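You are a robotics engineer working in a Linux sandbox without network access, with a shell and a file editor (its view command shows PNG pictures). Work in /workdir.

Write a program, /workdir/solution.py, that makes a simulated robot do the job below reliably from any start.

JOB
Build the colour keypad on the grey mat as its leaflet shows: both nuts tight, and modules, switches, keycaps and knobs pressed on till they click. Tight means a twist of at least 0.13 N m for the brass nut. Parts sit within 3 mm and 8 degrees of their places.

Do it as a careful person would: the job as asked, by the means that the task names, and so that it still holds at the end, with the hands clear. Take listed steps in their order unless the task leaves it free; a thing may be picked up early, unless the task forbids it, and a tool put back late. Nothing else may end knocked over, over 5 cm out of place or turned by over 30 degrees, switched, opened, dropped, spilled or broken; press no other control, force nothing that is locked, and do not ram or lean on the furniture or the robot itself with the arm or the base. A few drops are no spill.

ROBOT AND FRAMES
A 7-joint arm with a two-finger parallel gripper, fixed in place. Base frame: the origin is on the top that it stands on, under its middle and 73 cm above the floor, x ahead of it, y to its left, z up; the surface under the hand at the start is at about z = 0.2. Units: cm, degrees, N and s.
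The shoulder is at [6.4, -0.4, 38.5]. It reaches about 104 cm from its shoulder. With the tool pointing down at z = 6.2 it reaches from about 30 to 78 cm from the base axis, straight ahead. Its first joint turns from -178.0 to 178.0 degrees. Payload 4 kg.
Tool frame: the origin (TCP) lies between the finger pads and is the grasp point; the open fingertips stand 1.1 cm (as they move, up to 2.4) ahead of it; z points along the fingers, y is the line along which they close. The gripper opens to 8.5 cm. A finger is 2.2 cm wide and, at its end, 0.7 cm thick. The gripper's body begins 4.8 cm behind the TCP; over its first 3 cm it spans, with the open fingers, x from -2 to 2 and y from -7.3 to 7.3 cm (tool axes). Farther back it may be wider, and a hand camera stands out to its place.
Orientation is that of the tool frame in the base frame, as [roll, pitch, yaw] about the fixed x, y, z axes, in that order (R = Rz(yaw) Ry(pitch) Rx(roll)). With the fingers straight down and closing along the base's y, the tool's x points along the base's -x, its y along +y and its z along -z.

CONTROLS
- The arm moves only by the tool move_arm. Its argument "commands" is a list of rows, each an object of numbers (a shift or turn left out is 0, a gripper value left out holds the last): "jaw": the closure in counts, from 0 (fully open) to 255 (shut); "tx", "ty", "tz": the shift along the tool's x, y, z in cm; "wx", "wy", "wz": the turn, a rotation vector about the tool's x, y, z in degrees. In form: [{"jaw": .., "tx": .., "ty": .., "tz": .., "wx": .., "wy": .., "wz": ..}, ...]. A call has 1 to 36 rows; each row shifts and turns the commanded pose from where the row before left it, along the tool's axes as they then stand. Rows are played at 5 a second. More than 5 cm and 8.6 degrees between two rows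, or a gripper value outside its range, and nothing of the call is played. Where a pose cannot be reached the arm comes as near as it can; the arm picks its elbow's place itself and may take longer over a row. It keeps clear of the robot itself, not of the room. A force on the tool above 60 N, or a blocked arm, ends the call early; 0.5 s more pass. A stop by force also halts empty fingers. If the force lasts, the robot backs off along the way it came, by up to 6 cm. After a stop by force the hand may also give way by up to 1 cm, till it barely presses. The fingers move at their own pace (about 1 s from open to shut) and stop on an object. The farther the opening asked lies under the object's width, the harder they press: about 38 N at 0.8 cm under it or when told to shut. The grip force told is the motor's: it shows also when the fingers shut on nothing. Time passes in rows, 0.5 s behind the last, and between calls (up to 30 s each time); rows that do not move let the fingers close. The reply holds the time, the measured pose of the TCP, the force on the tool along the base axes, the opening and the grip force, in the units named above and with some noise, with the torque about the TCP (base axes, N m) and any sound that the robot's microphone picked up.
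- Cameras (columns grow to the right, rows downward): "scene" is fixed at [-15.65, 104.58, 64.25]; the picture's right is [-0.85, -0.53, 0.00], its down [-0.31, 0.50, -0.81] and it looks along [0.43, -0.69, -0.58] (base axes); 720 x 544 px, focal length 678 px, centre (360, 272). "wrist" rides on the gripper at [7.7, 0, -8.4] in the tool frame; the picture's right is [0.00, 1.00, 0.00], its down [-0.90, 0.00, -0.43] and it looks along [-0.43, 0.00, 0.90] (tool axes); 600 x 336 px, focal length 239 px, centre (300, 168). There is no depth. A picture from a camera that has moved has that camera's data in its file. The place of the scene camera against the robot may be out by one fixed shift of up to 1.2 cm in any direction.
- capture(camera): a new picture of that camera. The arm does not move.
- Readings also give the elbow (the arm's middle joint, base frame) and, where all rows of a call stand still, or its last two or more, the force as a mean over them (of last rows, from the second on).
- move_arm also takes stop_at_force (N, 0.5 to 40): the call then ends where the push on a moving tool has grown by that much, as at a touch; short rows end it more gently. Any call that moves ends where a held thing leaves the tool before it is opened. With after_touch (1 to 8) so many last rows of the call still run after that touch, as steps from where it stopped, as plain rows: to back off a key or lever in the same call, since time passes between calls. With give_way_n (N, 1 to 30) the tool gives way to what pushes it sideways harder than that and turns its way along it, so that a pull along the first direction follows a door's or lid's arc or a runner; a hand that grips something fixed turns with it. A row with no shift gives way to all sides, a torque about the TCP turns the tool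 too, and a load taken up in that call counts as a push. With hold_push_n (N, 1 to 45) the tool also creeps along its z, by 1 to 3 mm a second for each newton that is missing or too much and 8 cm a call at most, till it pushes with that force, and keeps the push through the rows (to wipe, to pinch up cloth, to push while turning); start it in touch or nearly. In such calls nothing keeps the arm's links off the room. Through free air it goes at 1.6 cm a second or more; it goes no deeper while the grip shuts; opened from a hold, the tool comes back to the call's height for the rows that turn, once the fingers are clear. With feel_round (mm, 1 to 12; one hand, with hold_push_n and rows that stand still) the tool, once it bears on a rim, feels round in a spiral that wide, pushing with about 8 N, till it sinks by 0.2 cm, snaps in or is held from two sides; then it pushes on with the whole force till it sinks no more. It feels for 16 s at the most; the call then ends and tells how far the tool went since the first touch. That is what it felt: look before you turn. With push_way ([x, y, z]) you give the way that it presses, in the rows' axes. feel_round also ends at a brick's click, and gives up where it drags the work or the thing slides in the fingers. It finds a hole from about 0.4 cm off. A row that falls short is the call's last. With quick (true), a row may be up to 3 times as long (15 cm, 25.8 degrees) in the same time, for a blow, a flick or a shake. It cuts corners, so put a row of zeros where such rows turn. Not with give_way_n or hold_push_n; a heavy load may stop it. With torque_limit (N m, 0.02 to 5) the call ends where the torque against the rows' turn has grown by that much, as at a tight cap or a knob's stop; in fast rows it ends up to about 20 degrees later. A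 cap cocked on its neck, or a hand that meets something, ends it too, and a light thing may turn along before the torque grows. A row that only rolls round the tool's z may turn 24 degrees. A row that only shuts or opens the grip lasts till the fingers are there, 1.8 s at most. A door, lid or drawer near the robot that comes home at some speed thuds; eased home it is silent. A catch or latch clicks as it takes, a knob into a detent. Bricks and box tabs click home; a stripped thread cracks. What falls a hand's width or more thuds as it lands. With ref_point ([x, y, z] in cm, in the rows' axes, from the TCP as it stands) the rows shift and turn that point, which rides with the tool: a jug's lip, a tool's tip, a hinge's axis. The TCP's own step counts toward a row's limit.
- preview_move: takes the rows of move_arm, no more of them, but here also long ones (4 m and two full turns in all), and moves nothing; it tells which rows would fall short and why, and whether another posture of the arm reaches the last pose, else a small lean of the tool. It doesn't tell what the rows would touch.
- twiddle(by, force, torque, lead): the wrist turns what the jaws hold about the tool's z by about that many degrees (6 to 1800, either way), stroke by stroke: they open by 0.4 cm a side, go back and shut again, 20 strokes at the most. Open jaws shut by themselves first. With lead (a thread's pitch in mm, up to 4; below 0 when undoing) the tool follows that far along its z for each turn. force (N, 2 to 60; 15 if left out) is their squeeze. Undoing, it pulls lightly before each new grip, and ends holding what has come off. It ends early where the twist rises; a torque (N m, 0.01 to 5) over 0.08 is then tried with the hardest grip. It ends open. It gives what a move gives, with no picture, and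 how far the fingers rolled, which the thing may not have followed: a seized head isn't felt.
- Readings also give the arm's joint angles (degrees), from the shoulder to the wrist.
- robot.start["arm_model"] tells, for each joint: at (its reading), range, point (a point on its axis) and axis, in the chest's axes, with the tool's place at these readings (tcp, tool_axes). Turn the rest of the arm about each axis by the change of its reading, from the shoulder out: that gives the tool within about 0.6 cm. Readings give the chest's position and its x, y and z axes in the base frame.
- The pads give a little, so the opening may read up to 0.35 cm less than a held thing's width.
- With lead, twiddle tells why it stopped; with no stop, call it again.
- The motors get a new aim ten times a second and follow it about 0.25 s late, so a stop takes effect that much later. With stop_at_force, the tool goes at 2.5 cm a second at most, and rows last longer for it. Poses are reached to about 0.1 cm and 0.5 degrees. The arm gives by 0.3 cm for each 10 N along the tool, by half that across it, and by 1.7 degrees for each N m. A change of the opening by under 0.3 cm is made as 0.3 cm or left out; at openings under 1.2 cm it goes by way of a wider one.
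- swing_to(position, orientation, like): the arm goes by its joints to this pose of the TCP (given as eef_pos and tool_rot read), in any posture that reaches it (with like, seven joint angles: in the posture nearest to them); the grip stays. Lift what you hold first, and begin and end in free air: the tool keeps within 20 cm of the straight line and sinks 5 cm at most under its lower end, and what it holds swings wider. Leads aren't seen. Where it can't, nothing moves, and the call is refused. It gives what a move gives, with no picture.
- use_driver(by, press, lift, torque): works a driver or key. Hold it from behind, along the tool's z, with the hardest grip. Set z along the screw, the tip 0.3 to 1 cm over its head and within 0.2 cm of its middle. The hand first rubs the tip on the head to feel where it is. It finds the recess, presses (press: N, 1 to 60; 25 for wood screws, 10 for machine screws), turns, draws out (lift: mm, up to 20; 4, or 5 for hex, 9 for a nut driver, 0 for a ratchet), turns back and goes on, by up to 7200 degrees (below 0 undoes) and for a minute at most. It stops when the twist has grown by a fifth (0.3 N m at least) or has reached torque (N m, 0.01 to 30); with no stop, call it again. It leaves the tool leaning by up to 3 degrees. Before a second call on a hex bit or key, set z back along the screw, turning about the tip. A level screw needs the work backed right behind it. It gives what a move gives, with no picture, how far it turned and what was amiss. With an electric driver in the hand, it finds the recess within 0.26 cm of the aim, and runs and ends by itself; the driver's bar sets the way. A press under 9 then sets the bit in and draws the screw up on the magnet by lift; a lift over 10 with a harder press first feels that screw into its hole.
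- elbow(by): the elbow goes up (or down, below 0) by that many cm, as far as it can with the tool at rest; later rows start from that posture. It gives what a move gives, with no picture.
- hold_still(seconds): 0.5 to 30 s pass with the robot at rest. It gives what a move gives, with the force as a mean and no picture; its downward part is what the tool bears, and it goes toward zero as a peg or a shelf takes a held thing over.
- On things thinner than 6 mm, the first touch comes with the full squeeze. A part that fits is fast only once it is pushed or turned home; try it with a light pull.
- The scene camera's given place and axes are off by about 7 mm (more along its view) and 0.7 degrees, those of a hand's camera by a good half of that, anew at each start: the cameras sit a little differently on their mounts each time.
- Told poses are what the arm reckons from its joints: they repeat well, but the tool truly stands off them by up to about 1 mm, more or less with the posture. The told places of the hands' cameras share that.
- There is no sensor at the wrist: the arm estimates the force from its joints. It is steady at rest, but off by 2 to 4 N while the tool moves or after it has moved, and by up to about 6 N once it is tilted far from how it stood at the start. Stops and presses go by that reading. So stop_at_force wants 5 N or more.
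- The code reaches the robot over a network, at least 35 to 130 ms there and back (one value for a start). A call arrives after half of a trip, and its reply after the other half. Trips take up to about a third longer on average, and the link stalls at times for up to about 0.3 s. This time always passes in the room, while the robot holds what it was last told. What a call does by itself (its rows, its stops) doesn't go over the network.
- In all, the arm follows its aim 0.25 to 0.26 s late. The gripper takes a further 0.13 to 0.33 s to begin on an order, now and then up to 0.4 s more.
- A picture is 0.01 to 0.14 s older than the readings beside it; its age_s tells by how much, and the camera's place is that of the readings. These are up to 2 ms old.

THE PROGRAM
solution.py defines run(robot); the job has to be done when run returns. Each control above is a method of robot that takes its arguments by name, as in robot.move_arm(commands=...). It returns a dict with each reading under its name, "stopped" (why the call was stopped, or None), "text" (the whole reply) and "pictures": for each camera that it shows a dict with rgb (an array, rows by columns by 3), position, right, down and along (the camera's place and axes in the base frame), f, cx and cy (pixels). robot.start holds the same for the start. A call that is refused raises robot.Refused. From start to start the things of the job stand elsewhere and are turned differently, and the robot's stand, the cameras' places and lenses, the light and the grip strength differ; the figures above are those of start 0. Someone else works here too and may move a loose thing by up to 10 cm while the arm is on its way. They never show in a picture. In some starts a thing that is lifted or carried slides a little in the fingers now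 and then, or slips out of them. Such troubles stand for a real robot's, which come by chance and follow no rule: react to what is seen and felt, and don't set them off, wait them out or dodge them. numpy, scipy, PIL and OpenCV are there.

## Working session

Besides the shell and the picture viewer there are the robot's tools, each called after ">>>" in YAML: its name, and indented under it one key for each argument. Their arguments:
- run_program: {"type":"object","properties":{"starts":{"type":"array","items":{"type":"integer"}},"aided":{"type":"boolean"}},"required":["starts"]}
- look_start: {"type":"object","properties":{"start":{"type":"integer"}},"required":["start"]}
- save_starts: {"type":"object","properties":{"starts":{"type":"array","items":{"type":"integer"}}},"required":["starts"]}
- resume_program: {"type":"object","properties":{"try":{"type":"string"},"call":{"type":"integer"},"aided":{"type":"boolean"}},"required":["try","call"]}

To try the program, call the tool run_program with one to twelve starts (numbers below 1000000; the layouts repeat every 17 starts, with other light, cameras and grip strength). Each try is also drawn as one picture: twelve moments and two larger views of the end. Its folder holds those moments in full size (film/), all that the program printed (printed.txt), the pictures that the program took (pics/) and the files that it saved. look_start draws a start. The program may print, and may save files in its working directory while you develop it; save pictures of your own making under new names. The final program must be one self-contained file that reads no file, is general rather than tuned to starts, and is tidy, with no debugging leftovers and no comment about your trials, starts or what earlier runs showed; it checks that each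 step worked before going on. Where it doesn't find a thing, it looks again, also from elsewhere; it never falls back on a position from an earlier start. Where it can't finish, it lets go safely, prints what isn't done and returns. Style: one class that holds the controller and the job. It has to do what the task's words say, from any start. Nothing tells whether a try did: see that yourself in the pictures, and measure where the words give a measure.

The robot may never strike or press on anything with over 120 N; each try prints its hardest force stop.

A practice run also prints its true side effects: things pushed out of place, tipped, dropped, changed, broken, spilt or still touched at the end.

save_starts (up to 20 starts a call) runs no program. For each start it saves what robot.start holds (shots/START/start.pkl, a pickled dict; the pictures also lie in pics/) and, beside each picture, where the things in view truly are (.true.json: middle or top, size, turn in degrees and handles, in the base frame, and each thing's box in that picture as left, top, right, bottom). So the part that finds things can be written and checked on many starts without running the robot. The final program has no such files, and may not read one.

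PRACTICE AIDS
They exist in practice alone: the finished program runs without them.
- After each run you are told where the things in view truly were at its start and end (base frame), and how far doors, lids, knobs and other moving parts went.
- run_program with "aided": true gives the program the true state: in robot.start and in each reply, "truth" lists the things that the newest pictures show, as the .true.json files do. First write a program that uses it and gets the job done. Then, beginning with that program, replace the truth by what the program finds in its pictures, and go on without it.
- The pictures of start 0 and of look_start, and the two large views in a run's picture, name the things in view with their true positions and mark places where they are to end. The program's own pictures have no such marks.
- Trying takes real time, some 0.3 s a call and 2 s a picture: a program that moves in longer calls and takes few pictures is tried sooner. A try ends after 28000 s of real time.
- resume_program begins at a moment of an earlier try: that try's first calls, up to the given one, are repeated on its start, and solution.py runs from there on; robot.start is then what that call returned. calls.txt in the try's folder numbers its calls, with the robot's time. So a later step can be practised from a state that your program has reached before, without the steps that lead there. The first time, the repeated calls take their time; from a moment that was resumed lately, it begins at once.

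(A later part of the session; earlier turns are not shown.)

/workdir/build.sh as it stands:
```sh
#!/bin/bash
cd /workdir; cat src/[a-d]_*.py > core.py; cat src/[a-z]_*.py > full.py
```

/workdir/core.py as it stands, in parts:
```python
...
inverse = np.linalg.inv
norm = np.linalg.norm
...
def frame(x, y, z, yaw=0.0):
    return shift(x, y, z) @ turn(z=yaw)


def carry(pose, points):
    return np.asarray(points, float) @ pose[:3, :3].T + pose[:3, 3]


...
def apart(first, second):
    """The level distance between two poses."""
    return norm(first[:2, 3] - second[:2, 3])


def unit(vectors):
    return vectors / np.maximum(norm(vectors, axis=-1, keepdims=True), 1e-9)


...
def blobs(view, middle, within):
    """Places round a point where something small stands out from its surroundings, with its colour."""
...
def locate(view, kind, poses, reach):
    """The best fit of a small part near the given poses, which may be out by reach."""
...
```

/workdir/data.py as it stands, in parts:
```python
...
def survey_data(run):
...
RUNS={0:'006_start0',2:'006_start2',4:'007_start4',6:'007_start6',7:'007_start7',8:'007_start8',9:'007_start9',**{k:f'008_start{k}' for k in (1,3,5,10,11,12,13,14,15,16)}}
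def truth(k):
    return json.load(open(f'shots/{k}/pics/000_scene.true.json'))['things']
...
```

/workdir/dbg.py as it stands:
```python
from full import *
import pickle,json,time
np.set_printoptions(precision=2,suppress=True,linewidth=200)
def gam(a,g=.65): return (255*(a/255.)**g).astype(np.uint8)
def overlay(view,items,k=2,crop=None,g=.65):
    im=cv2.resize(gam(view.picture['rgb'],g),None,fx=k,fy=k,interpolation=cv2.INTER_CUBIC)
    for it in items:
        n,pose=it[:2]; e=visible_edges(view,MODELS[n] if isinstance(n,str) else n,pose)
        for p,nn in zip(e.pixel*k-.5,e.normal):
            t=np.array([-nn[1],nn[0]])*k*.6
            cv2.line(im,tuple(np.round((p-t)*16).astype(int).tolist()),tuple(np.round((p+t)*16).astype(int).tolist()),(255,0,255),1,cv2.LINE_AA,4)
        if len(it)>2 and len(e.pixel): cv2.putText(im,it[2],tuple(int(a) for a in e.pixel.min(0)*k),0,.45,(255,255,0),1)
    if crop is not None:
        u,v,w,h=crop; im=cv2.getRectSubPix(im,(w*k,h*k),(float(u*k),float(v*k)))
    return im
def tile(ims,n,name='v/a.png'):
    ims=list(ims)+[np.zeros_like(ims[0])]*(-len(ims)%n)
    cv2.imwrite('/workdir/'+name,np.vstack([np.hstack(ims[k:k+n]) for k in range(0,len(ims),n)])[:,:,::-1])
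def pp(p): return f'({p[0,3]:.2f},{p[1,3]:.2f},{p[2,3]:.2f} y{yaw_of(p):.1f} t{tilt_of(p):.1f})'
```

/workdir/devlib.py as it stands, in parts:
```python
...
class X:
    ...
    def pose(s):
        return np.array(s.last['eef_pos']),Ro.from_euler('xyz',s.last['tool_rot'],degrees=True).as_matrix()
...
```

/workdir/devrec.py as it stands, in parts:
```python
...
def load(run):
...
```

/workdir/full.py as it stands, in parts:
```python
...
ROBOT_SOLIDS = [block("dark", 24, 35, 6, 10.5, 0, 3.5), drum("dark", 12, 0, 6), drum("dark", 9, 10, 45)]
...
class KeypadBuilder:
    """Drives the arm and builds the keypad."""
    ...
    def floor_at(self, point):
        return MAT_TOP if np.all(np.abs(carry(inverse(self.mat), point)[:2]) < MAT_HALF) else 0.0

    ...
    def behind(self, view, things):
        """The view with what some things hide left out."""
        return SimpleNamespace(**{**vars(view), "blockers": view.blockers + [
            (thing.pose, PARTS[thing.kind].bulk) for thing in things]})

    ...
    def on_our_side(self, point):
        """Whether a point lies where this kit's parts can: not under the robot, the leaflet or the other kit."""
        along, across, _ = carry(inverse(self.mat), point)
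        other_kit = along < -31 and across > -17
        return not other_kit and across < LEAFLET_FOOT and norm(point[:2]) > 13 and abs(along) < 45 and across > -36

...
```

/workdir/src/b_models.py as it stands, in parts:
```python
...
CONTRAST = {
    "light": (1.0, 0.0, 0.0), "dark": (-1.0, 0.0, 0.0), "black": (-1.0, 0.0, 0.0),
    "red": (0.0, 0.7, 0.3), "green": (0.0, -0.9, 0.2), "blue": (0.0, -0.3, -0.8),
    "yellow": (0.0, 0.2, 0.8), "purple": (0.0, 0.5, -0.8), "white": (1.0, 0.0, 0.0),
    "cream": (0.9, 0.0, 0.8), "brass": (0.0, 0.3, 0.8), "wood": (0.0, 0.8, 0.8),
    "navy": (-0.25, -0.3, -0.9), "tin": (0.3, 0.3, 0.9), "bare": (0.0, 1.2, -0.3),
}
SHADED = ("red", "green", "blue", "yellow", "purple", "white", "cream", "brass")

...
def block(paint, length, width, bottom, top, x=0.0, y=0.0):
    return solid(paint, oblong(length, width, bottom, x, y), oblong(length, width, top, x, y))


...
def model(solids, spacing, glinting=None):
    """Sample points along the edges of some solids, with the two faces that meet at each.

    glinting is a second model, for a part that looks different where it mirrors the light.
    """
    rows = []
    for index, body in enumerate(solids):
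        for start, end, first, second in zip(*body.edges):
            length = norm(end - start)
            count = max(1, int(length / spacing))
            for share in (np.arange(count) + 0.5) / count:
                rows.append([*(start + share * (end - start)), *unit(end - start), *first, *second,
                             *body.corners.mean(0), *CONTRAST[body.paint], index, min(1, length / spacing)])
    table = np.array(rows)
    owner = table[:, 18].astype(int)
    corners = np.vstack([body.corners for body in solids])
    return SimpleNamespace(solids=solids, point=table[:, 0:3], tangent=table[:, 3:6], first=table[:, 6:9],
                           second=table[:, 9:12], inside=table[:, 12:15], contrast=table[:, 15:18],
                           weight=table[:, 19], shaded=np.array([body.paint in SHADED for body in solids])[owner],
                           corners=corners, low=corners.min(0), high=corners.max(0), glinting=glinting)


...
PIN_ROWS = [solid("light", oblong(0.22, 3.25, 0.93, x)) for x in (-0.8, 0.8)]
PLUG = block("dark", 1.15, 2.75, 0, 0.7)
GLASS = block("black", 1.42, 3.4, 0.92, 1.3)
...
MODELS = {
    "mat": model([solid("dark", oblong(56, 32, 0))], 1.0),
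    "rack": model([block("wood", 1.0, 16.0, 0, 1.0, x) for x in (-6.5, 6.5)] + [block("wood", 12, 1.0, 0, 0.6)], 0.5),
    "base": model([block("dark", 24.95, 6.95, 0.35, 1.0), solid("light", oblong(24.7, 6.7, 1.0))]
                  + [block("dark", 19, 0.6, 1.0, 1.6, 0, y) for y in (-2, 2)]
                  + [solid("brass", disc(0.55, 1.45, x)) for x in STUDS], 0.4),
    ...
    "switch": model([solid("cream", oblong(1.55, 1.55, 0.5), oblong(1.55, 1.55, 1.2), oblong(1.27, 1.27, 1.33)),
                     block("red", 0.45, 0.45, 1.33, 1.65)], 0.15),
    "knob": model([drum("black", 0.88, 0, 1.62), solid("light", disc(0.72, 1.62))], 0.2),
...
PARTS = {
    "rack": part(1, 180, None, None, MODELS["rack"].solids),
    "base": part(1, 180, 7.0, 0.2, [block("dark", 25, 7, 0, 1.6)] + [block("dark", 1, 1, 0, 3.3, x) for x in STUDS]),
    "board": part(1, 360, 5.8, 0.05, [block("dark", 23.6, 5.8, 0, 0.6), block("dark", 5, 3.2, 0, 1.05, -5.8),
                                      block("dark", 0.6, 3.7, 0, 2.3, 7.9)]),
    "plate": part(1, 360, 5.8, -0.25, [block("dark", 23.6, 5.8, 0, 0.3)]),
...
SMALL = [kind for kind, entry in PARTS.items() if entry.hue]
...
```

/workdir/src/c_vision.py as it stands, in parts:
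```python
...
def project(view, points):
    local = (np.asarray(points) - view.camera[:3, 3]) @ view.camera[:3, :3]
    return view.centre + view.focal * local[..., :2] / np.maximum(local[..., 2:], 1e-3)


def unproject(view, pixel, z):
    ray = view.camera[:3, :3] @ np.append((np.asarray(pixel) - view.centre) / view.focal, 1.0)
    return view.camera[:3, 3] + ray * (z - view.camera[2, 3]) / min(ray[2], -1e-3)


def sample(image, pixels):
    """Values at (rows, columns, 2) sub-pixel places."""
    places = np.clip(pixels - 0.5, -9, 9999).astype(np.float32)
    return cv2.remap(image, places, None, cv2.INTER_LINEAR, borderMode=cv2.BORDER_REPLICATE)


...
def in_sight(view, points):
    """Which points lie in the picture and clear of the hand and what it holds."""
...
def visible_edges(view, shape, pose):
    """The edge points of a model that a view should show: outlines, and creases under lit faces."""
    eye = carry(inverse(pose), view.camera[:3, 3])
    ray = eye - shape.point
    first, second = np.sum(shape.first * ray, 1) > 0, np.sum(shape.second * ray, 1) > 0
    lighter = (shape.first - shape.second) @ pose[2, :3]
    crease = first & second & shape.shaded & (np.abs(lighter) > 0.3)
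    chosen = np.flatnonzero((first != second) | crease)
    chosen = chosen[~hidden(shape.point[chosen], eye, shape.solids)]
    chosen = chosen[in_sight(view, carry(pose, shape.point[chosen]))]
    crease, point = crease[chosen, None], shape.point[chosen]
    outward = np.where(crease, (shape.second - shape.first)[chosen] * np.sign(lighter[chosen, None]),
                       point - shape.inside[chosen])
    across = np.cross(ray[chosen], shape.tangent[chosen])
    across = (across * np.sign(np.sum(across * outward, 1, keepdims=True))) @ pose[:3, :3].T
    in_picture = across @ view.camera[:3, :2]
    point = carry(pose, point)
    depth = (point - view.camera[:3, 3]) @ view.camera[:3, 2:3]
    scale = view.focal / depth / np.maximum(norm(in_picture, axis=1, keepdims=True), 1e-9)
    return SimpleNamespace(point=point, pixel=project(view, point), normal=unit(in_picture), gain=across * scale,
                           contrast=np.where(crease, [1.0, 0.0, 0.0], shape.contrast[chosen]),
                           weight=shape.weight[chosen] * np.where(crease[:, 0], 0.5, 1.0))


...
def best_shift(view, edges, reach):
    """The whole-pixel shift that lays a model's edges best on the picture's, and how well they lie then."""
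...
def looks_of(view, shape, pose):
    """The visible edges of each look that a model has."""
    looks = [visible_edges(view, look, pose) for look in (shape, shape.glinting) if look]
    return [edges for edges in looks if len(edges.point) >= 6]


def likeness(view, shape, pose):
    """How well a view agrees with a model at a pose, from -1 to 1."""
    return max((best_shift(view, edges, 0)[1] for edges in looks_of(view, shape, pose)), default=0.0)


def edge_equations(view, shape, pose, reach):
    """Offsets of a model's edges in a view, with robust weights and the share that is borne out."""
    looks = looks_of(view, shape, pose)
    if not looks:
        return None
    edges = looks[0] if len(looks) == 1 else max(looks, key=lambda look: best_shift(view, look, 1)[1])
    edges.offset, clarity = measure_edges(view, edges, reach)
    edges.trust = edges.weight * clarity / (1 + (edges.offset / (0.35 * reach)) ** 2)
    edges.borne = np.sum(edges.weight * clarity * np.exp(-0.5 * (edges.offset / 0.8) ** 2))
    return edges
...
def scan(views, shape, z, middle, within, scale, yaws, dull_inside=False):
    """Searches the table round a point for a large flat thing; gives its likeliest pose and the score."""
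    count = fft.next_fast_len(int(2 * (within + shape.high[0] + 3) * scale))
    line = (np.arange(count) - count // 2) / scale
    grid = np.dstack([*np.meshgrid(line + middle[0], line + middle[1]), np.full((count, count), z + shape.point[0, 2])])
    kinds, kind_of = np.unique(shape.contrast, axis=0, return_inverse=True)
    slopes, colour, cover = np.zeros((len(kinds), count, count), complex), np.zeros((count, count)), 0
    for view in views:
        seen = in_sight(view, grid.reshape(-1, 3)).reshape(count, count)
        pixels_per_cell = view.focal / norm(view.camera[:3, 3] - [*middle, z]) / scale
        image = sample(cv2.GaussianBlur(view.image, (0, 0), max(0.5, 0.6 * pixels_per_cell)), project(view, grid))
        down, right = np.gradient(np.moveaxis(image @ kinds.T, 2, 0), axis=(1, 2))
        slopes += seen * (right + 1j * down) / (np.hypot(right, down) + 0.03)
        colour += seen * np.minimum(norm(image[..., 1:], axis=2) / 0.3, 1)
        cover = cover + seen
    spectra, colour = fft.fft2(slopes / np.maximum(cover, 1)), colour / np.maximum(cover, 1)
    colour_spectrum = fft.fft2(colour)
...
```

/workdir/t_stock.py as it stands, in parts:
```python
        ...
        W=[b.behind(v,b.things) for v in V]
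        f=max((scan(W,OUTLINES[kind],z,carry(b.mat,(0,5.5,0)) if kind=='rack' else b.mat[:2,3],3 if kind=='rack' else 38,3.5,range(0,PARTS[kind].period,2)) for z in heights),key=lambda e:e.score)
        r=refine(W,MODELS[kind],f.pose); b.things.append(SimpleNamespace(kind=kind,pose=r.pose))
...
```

```bash
cd /workdir && python - <<'E'
s=open('src/c_vision.py').read()
s=s.replace("seen = in_sight(view, grid.reshape(-1, 3)).reshape(count, count)","seen = cv2.erode(in_sight(view, grid.reshape(-1, 3)).reshape(count, count).astype(np.uint8), np.ones((5, 5)))")
open('src/c_vision.py','w').write(s)
s=open('t_stock.py').read()
s=s.replace("carry(b.mat,(0,5.5,0)) if kind=='rack' else b.mat[:2,3],3 if","b.mat[:2,3],11 if")
open('t_stock.py','w').write(s)
E
./build.sh; export OMP_NUM_THREADS=1 OPENBLAS_NUM_THREADS=1; (python t_stock.py 0 1 2 3 4 5 6 7 8 >o1 & python t_stock.py 9 10 11 12 13 14 15 16 >o2; wait); cat o1 o2 | sed 's/,0.00 y/ y/; s/ t0.0//'
```

```text
0 board 0.63 0.56 0.1 | base 0.59 0.65 0.1 | rack 0.29 0.55 (0.04,5.53 y179.9)
    nut:12,8 radio: screen:9 switch:11,11,10,7,6,6,4 knob:19,12 red:7 green:5 blue:14 yellow:2 white:2 purple:14
1 board 0.63 0.62 0.2 | base 0.59 0.74 0.2 | rack 0.17 0.49 (-0.49,3.40 y179.8)
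    nut:11,8 radio: screen:5,1,0 switch:13,10,7,5,4,3,3 knob:20,14 red:6 green:14 blue:7 yellow: white:1,0 purple:5
2 board 0.59 0.52 0.1 | base 0.57 0.45 0.0 | rack 0.40 0.55 (-0.56,5.53 y-180.0)
    nut:10 radio:0 screen:8,2 switch:12,5,5,3,3,3 knob:15,12 red:5 green:6 blue:7 yellow:12 white:2,0 purple:6
3 board 0.67 0.56 0.1 | base 0.63 0.55 0.1 | rack 0.17 0.63 (-0.55,5.53 y179.9)
    nut:10,3 radio:1 screen:3,2,1,0 switch:13,12,6,6,5,1,0 knob:14,5 red:2 green:12 blue:11 yellow:13 white:3,0 purple:6
4 board 0.69 0.58 0.2 | base 0.54 0.67 0.2 | rack 0.23 0.65 (-0.55,5.50 y180.0)
    nut:7,7 radio:3 screen:7 switch:13,12,10,9,6,2 knob:8,4 red:14 green:8 blue:12 yellow:12,1 white:3,2 purple:6
5 board 0.66 0.57 0.2 | base 0.60 0.71 0.2 | rack 0.29 0.67 (-0.54,5.53 y-179.9)
    nut:7,5 radio: screen:13,1 switch:13,12,11,7,5 knob:14,9 red:6 green:6 blue:14 yellow:6 white:3 purple:6
6 board 0.65 0.57 0.3 | base 0.62 0.68 0.3 | rack 0.23 0.61 (-0.44,5.51,-0.00 y-180.0)
    nut:11,6 radio:3 screen:11 switch:12,12,7,6,4,4,4 knob:18,10 red:10 green:15 blue:7 yellow:6 white:2,0 purple:5
7 board 0.65 0.46 0.0 | base 0.50 0.45 0.1 | rack 0.23 0.42 (0.63,5.50 y-179.8)
    nut:5,4 radio:2 screen:13 switch:13,10,10,6,5,5 knob:16,10 red:5 green:5 blue:9 yellow:9 white:3 purple:11
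8 board 0.65 0.54 0.2 | base 0.59 0.57 0.2 | rack 0.27 0.58 (0.58,5.50 y-0.1)
    nut:10,10 radio:2 screen:9 switch:13,10,7,7,6,4,3 knob:8,4 red:2 green:5 blue:13 yellow:9 white:2,0 purple:13
9 board 0.65 0.61 0.1 | base 0.60 0.72 0.1 | rack 0.19 0.65 (-0.55,5.50 y179.9)
    nut:11,2 radio:1 screen:13 switch:8,8,6,6,4,4,2 knob:16,4 red:6 green:13 blue:11 yellow:10 white:3 purple:6
10 board 0.64 0.58 0.2 | base 0.58 0.67 0.2 | rack 0.46 0.62 (-0.51,5.53 y179.9)
    nut:14,7 radio:3 screen:2,0 switch:13,12,11,9,6,6,4 knob:17,14 red:6 green:13 blue:13 yellow:6 white:1,1 purple:9
11 board 0.65 0.52 0.2 | base 0.65 0.53 0.2 | rack 0.29 0.69 (-0.58,5.54 y179.9)
    nut:5,4 radio:0 screen:4,0 switch:11,10,9,6,5,3,1 knob:11,10 red:4 green:4 blue:4 yellow:6 white:5,0 purple:4
12 board 0.63 0.52 0.3 | base 0.58 0.55 0.3 | rack 0.31 0.56 (-0.51,5.53 y179.9)
    nut:6,4 radio:2 screen:17,1 switch:12,12,6,6,5,3,2 knob:13,13 red:12 green:5 blue:8 yellow:4 white:1,0 purple:5
13 board 0.68 0.54 0.2 | base 0.59 0.62 0.2 | rack 0.21 0.64 (-0.58,5.51 y179.9)
    nut:12,8 radio: screen:3 switch:12,10,7,6,5,4,1 knob:11,6 red:13 green:6 blue:11 yellow:6 white:3,3 purple:7
14 board 0.66 0.63 0.1 | base 0.62 0.61 0.1 | rack 0.18 0.67 (-0.55,5.55 y-180.0)
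    nut:9,6 radio:7 screen:13 switch:12,9,7,6,6,6,4 knob:15,6 red:6 green:12 blue:6 yellow:16 white:0 purple:9
15 board 0.66 0.60 0.2 | base 0.58 0.50 0.1 | rack 0.30 0.69 (0.56,5.53 y180.0)
    nut:6,4 radio:1 screen:16,1,1,0 switch:11,10,6,6,5,3,1 knob:10,8 red:6 green:5 blue:12 yellow:6 white:4 purple:5
16 board 0.67 0.62 0.1 | base 0.60 0.63 0.0 | rack 0.27 0.66 (-0.56,5.50 y179.9)
    nut:9,5 radio:5 screen:15 switch:13,7,6,6,5,5,3 knob:8,6,0 red:8 green:10 blue:14 yellow:5,0 white: purple:11
```

```bash
cd /workdir && python - <<'E'
s=open('src/b_models.py').read()
s=s.replace('''                           weight=table[:, 19], shaded=np.array([body.paint in SHADED for body in solids])[owner],''','''                           weight=table[:, 19], shaded=np.isin(paints, SHADED), paint=paints,''')
s=s.replace('''    owner = table[:, 18].astype(int)
''','''    paints = np.array([body.paint for body in solids])[table[:, 18].astype(int)]
''')
open('src/b_models.py','w').write(s)
s=open('src/c_vision.py').read()
s=s.replace('''                           contrast=np.where(crease, [1.0, 0.0, 0.0], shape.contrast[chosen]),''','''                           contrast=np.where(crease, [1.0, 0.0, 0.0], shape.contrast[chosen]), paint=shape.paint[chosen],''')
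open('src/c_vision.py','w').write(s)
E
./build.sh; cat > t_cls.py <<'E'
from data import *
import sys
class Fake:
    def __init__(s,st): s.start=st
def groups(view,edges):
    prof=sample(view.image,edges.pixel[:,None]+edges.normal[:,None]*np.array([-1,1])[:,None])
    d=np.einsum('nc,nc->n',prof[:,0]-prof[:,1],edges.contrast)/2; s=d/(np.abs(d)+.04)
    return {p:(np.average(s[edges.paint==p],weights=edges.weight[edges.paint==p]),edges.weight[edges.paint==p].sum()) for p in set(edges.paint)}
rows=[]
for k in map(int,sys.argv[2:]):
    S=survey_data(RUNS[k]); V=S['V']; b=KeypadBuilder(Fake(S['start'])); b.mat=S['mat']; L=pickle.load(open(f'runs/{RUNS[k]}/large.pkl','rb'))
    for iv,v in enumerate(V[1:10]+V[14:]):
        v=b.behind(v,L); v.blockers.append((np.eye(4),ROBOT_SOLIDS))
        for m in blobs(v,unproject(v,(300,128),0),25):
            if not b.on_our_side(m.point): continue
            for kind in SMALL:
                if norm(m.colour[1:]-PARTS[kind].hue)<.45:
                    f=locate(v,kind,[frame(*m.point[:2],b.floor_at(m.point),y) for y in range(0,PARTS[kind].period,10 if PARTS[kind].period>15 else 15)],PARTS[kind].width/2.4)
                    if f and f.score>.15: rows.append(dict(k=k,iv=iv,kind=kind,pose=f.pose,score=f.score,mark=m.point,col=m.colour,g=[groups(v,e) for e in looks_of(v,MODELS[kind],f.pose)],uv=carry(inverse(b.mat),f.pose[:3,3])))
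pickle.dump(rows,open(f'cls{sys.argv[1]}.pkl','wb'))
E
export OMP_NUM_THREADS=1 OPENBLAS_NUM_THREADS=1; (python t_cls.py a 0 1 2 3 4 5 6 7 8 & python t_cls.py b 9 10 11 12 13 14 15 16; wait)
cat > t_cls2.py <<'E'
from data import *
R=pickle.load(open('clsa.pkl','rb'))+pickle.load(open('clsb.pkl','rb'))
NAMES={'brass nut':'nut','radio module':'radio','screen module':'screen','key switch':'switch','red keycap':'red','green keycap':'green','blue keycap':'blue'}
LAB={}
for k in range(17):
    L=[(NAMES[t['name']],np.array(t['centre'][:2])) for t in truth(k) if t['name'] in NAMES]
    for kind,n in (('knob',2),('purple',1),('yellow',1),('white',1)):
        for _ in range(n):
            C=[r for r in R if r['k']==k and r['kind']==kind and all(norm(r['pose'][:2,3]-p)>2.3 for _,p in L) and (kind!='white' or r['col'][1]<.1)]
            best=max(C,key=lambda r:sum(q['score']**4 for q in C if apart(q['pose'],r['pose'])<.6)); L.append((kind,best['pose'][:2,3]))
    LAB[k]=L
pickle.dump(LAB,open('labels.pkl','wb'))
def sc(r,mix):
    out=[]
    for g in r['g']:
        W=sum(w for s,w in g.values()); m=sum(s*w for s,w in g.values())/W
        out.append((1-mix)*m+mix*min(s for s,w in g.values() if w>.08*W))
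    return max(out)
for mix in (0,.4):
  print('mix',mix)
  for kind in SMALL:
    if kind in('green','blue','purple'): continue
    D={}
    for r in R:
        if r['kind']!=kind: continue
        n,p=min(LAB[r['k']],key=lambda e:norm(e[1]-r['pose'][:2,3])); d=norm(p-r['pose'][:2,3])
        key='OK' if n==kind and d<.6 else 'off' if n==kind and d<2.5 else n if d<2.2 else 'none'
        D.setdefault(key,[]).append(sc(r,mix))
    print(' ',kind,len(D['OK']),np.percentile(D['OK'],[3,15,50]),'|',' '.join(f"{n}({len(s)}):{np.percentile(s,80):.2f}/{max(s):.2f}" for n,s in D.items() if n!='OK' and max(s)>.3))
E
python t_cls2.py
```

```text
Traceback (most recent call last):
  File "/workdir/t_cls2.py", line 10, in <module>
    best=max(C,key=lambda r:sum(q['score']**4 for q in C if apart(q['pose'],r['pose'])<.6)); L.append((kind,best['pose'][:2,3]))
ValueError: max() iterable argument is empty
```

```bash
cd /workdir && sed -i 's/^            best=max(C,key/            if not C: print("none",k,kind); continue\n            best=max(C,key/' t_cls2.py && python t_cls2.py
```

```text
none 1 yellow
mix 0
  nut 139 [0.5  0.62 0.71] | none(19):0.23/0.33 switch(93):0.37/0.49 yellow(54):0.59/0.64
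  radio 72 [0.27 0.37 0.51] | screen(67):0.32/0.42 none(168):0.20/0.33 knob(114):0.25/0.35 blue(34):0.30/0.34 white(71):0.27/0.32 off(7):0.31/0.42
  screen 63 [0.52 0.61 0.78] | none(474):0.34/0.60 white(62):0.30/0.42 knob(132):0.35/0.49 switch(304):0.34/0.44 radio(53):0.46/0.52 off(13):0.64/0.77 red(1):0.41/0.41 blue(1):0.33/0.33
  switch 352 [0.52 0.63 0.71] | none(276):0.29/0.78 knob(111):0.26/0.41 white(72):0.58/0.61 nut(15):0.46/0.48 radio(31):0.54/0.61 off(6):0.28/0.33 screen(20):0.30/0.56
  knob 145 [0.31 0.55 0.8 ] | screen(68):0.30/0.46 none(112):0.21/0.40 white(48):0.25/0.33 switch(308):0.29/0.44 radio(50):0.34/0.44
  red 58 [0.57 0.64 0.7 ] | 
  yellow 55 [0.71 0.73 0.76] | nut(139):0.58/0.63
  white 64 [0.32 0.39 0.52] | screen(40):0.35/0.67 none(301):0.29/0.46 knob(74):0.26/0.33 switch(309):0.45/0.80 radio(41):0.68/0.77 off(8):0.44/0.52 nut(2):0.57/0.58
mix 0.4
  nut 139 [0.48 0.61 0.7 ] | switch(93):0.35/0.47 yellow(54):0.35/0.40
  radio 72 [0.2 0.3 0.5] | screen(67):0.32/0.42 none(168):0.19/0.33 knob(114):0.22/0.33 blue(34):0.26/0.32 white(71):0.27/0.32 off(7):0.29/0.41
  screen 63 [0.5  0.54 0.76] | none(474):0.33/0.60 white(62):0.29/0.42 knob(132):0.35/0.49 switch(304):0.34/0.44 radio(53):0.41/0.50 off(13):0.64/0.77 red(1):0.41/0.41 blue(1):0.33/0.33
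  switch 352 [0.5  0.61 0.66] | none(276):0.19/0.75 white(72):0.36/0.39 nut(15):0.35/0.37 radio(31):0.32/0.36 screen(20):0.23/0.31
  knob 145 [0.19 0.48 0.78] | screen(68):0.19/0.43 none(112):0.17/0.36 switch(308):0.27/0.43 radio(50):0.30/0.41
  red 58 [0.57 0.64 0.7 ] | 
  yellow 55 [0.71 0.73 0.76] | nut(139):0.58/0.63
  white 64 [0.32 0.39 0.52] | screen(40):0.35/0.67 none(301):0.29/0.46 knob(74):0.26/0.33 switch(309):0.45/0.80 radio(41):0.68/0.77 off(8):0.44/0.52 nut(2):0.57/0.58
```

```bash
cd /workdir && cat > t_white.py <<'E'
from data import *
LAB=pickle.load(open('labels.pkl','rb')); R=pickle.load(open('clsa.pkl','rb'))+pickle.load(open('clsb.pkl','rb')); ims=[]
for k in (0,1,3,5,9,12,14,16):
    S=survey_data(RUNS[k]); V=S['V'][1:10]+S['V'][14:]; p=[q for n,q in LAB[k] if n=='white'][0]
    C=[r for r in R if r['k']==k and r['kind']=='white' and norm(r['pose'][:2,3]-p)<.6]
    for r in (C*4)[:4]:
        v=V[r['iv']]; im=overlay(v,[('white',r['pose'])],5,(*project(v,carry(r['pose'],(0,0,.6))),44,40),.55); cv2.putText(im,f"{k} {r['score']:.2f} {r['col'][0]:.2f}",(3,15),0,.5,(255,255,0),1); ims.append(im)
tile(ims,8)
E
python t_white.py
```

```text
(no output)
```

View /workdir/v/a.png

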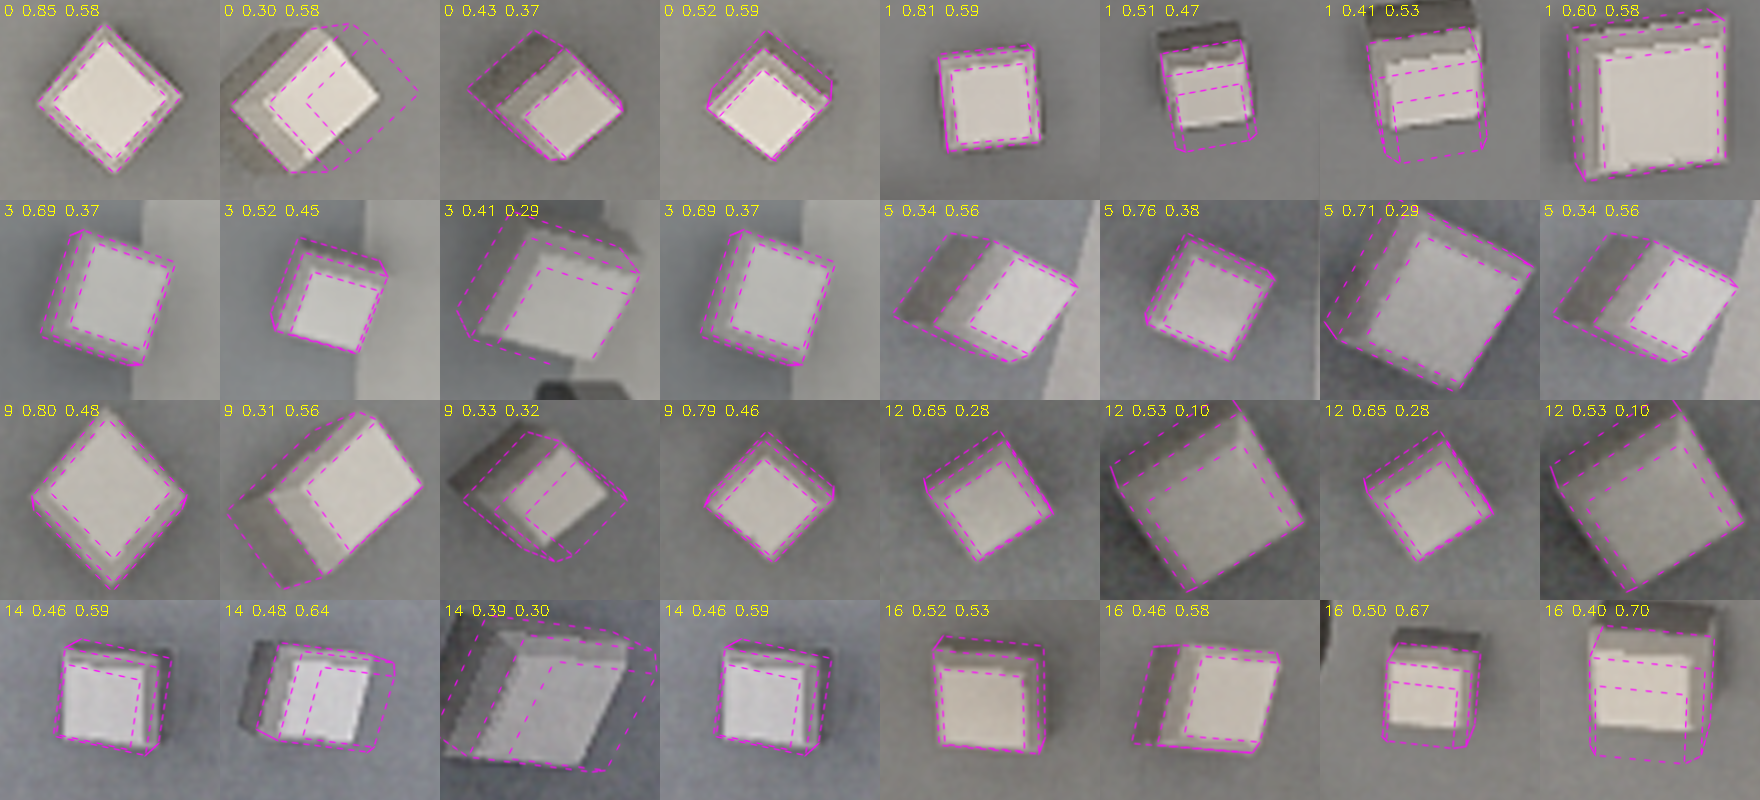

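```bash
cd /workdir && python - <<'E'
s=open('src/b_models.py').read()
s=s.replace('''SHADED = (''','''# The same for upright faces of pale paints, which lie in the shade.
SIDE_CONTRAST = {**CONTRAST, "white": (-1.0, 0.0, 0.0), "cream": (-0.4, 0.2, 0.8)}
SHADED = (''')
s=s.replace("weight=table[:, 19], shaded","side_contrast=np.array([SIDE_CONTRAST[paint] for paint in paints]),\n                           weight=table[:, 19], shaded")
s=s.replace('''block("red", 0.45, 0.45, 1.33, 1.65)]''','''block("red", 0.45, 0.45, 1.33, 1.65), block("dark", 1.3, 1.3, 0, 0.5)]''')
open('src/b_models.py','w').write(s)
s=open('src/c_vision.py').read()
s=s.replace('''    chosen = np.flatnonzero((first != second) | crease)
''','''    steep = np.where(first[:, None], shape.first, shape.second) @ pose[2, :3] < 0.3
    contrast = np.where(steep[:, None], shape.side_contrast, shape.contrast)
    chosen = np.flatnonzero((first != second) | crease)
''')
s=s.replace("[1.0, 0.0, 0.0], shape.contrast[chosen])","[1.0, 0.0, 0.0], contrast[chosen])")
s=s.replace('''def likeness(view, shape, pose):
    """How well a view agrees with a model at a pose, from -1 to 1."""
    return max((best_shift(view, edges, 0)[1] for edges in looks_of(view, shape, pose)), default=0.0)
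''','''def likeness(view, shape, pose):
    """How well a view agrees with a model at a pose, from -1 to 1; the paint that agrees least counts extra."""
    best = 0.0
    for edges in looks_of(view, shape, pose):
        sides = sample(view.image, edges.pixel[:, None] + edges.normal[:, None] * [[-1], [1]])
        drop = np.sum((sides[:, 0] - sides[:, 1]) * edges.contrast, axis=1)
        agreement, weight = drop / (np.abs(drop) + 0.08), edges.weight / edges.weight.sum()
        paints = [weight * (edges.paint == paint) for paint in set(edges.paint) - {"dark"} or {"dark"}]
        if "brass" in edges.paint:
            paints.append(weight * (edges.paint == "dark"))
        least = min((share @ agreement / share.sum() for share in paints if share.sum() > 0.06), default=0.0)
        best = max(best, 0.6 * weight @ agreement + 0.4 * least)
    return best
''')
s=s.replace('''        paints = [weight * (edges.paint == paint) for paint in set(edges.paint) - {"dark"} or {"dark"}]
        if "brass" in edges.paint:
            paints.append(weight * (edges.paint == "dark"))
''','''        paints = [weight * (edges.paint == paint) for paint in set(edges.paint) - {"shadow"}]
''')
open('src/c_vision.py','w').write(s)
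s=open('src/b_models.py').read()
s=s.replace('block("dark", 1.3, 1.3, 0, 0.5)','block("shadow", 1.3, 1.3, 0, 0.5)').replace('PLUG = block("dark"','PLUG = block("shadow"').replace('"black": (-1.0, 0.0, 0.0),','"black": (-1.0, 0.0, 0.0), "shadow": (-1.0, 0.0, 0.0),')
open('src/b_models.py','w').write(s)
s=open('t_cls2.py').read()
s=s.replace("for mix in (0,.4):","for mix in (.4,):").replace("append(sc(r,mix))","append(r['score'])")
open('t_cls2.py','w').write(s)
E
./build.sh; export OMP_NUM_THREADS=1 OPENBLAS_NUM_THREADS=1; (python t_cls.py a 0 1 2 3 4 5 6 7 8 & python t_cls.py b 9 10 11 12 13 14 15 16; wait); python t_cls2.py
```

```text
none 1 yellow
mix 0.4
  nut 139 [0.48 0.61 0.7 ] | switch(91):0.35/0.47 yellow(54):0.35/0.40
  radio 72 [0.21 0.32 0.5 ] | screen(56):0.34/0.42 none(128):0.20/0.33 knob(87):0.23/0.33 blue(31):0.26/0.32 white(69):0.28/0.32 off(8):0.28/0.41
  screen 63 [0.5  0.54 0.77] | none(470):0.34/0.60 white(61):0.30/0.42 knob(131):0.35/0.49 switch(304):0.34/0.44 radio(53):0.42/0.52 off(11):0.67/0.77 red(1):0.41/0.41 blue(1):0.33/0.33
  switch 355 [0.25 0.34 0.46] | none(25):0.21/0.54 radio(20):0.23/0.32
  knob 141 [0.35 0.54 0.79] | none(39):0.20/0.36 switch(240):0.29/0.43 radio(42):0.33/0.41 screen(22):0.25/0.43
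  red 58 [0.57 0.64 0.7 ] | 
  yellow 55 [0.71 0.73 0.76] | nut(139):0.58/0.63
  white 72 [0.26 0.39 0.51] | none(249):0.23/0.53 knob(139):0.39/0.48 switch(342):0.57/0.79 screen(59):0.26/0.42 radio(54):0.47/0.59 nut(2):0.34/0.36
```

```bash
cd /workdir && python - <<'E'
s=open('src/b_models.py').read()
s=s.replace(', "cream": (-0.4, 0.2, 0.8)}','}').replace("# The same for upright faces of pale paints, which lie in the shade.","# The same for upright faces, which lie in the shade.")
open('src/b_models.py','w').write(s)
s=open('src/c_vision.py').read()
s=s.replace('''    steep = np.where(first[:, None], shape.first, shape.second) @ pose[2, :3] < 0.3
''','''    face = np.where(first[:, None], shape.first, shape.second)
    steep = (face @ pose[2, :3] < 0.3) & (np.sum(face * unit(ray), 1) > 0.2)
''')
open('src/c_vision.py','w').write(s)
E
./build.sh; export OMP_NUM_THREADS=1 OPENBLAS_NUM_THREADS=1; (python t_cls.py a 0 1 2 3 4 5 6 7 8 & python t_cls.py b 9 10 11 12 13 14 15 16; wait); python t_cls2.py; python t_white.py
```

```text
none 1 yellow
mix 0.4
  nut 139 [0.48 0.61 0.7 ] | switch(91):0.35/0.47 yellow(54):0.35/0.40
  radio 72 [0.21 0.32 0.5 ] | screen(56):0.34/0.42 none(128):0.20/0.33 knob(87):0.23/0.33 blue(31):0.26/0.32 white(69):0.28/0.32 off(8):0.28/0.41
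  screen 63 [0.5  0.54 0.77] | none(470):0.34/0.60 white(61):0.30/0.42 knob(131):0.35/0.49 switch(304):0.34/0.44 radio(53):0.42/0.52 off(11):0.67/0.77 red(1):0.41/0.41 blue(1):0.33/0.33
  switch 353 [0.47 0.57 0.64] | none(61):0.19/0.68 white(72):0.32/0.37 radio(24):0.32/0.36 nut(12):0.35/0.35 screen(6):0.30/0.31
  knob 141 [0.35 0.54 0.79] | none(39):0.20/0.36 switch(240):0.29/0.43 radio(42):0.33/0.41 screen(22):0.25/0.43
  red 58 [0.57 0.64 0.7 ] | 
  yellow 55 [0.71 0.73 0.76] | nut(139):0.58/0.63
  white 72 [0.45 0.54 0.69] | screen(57):0.34/0.64 knob(131):0.39/0.48 none(275):0.26/0.41 switch(335):0.59/0.80 radio(54):0.60/0.77 nut(3):0.56/0.58
```

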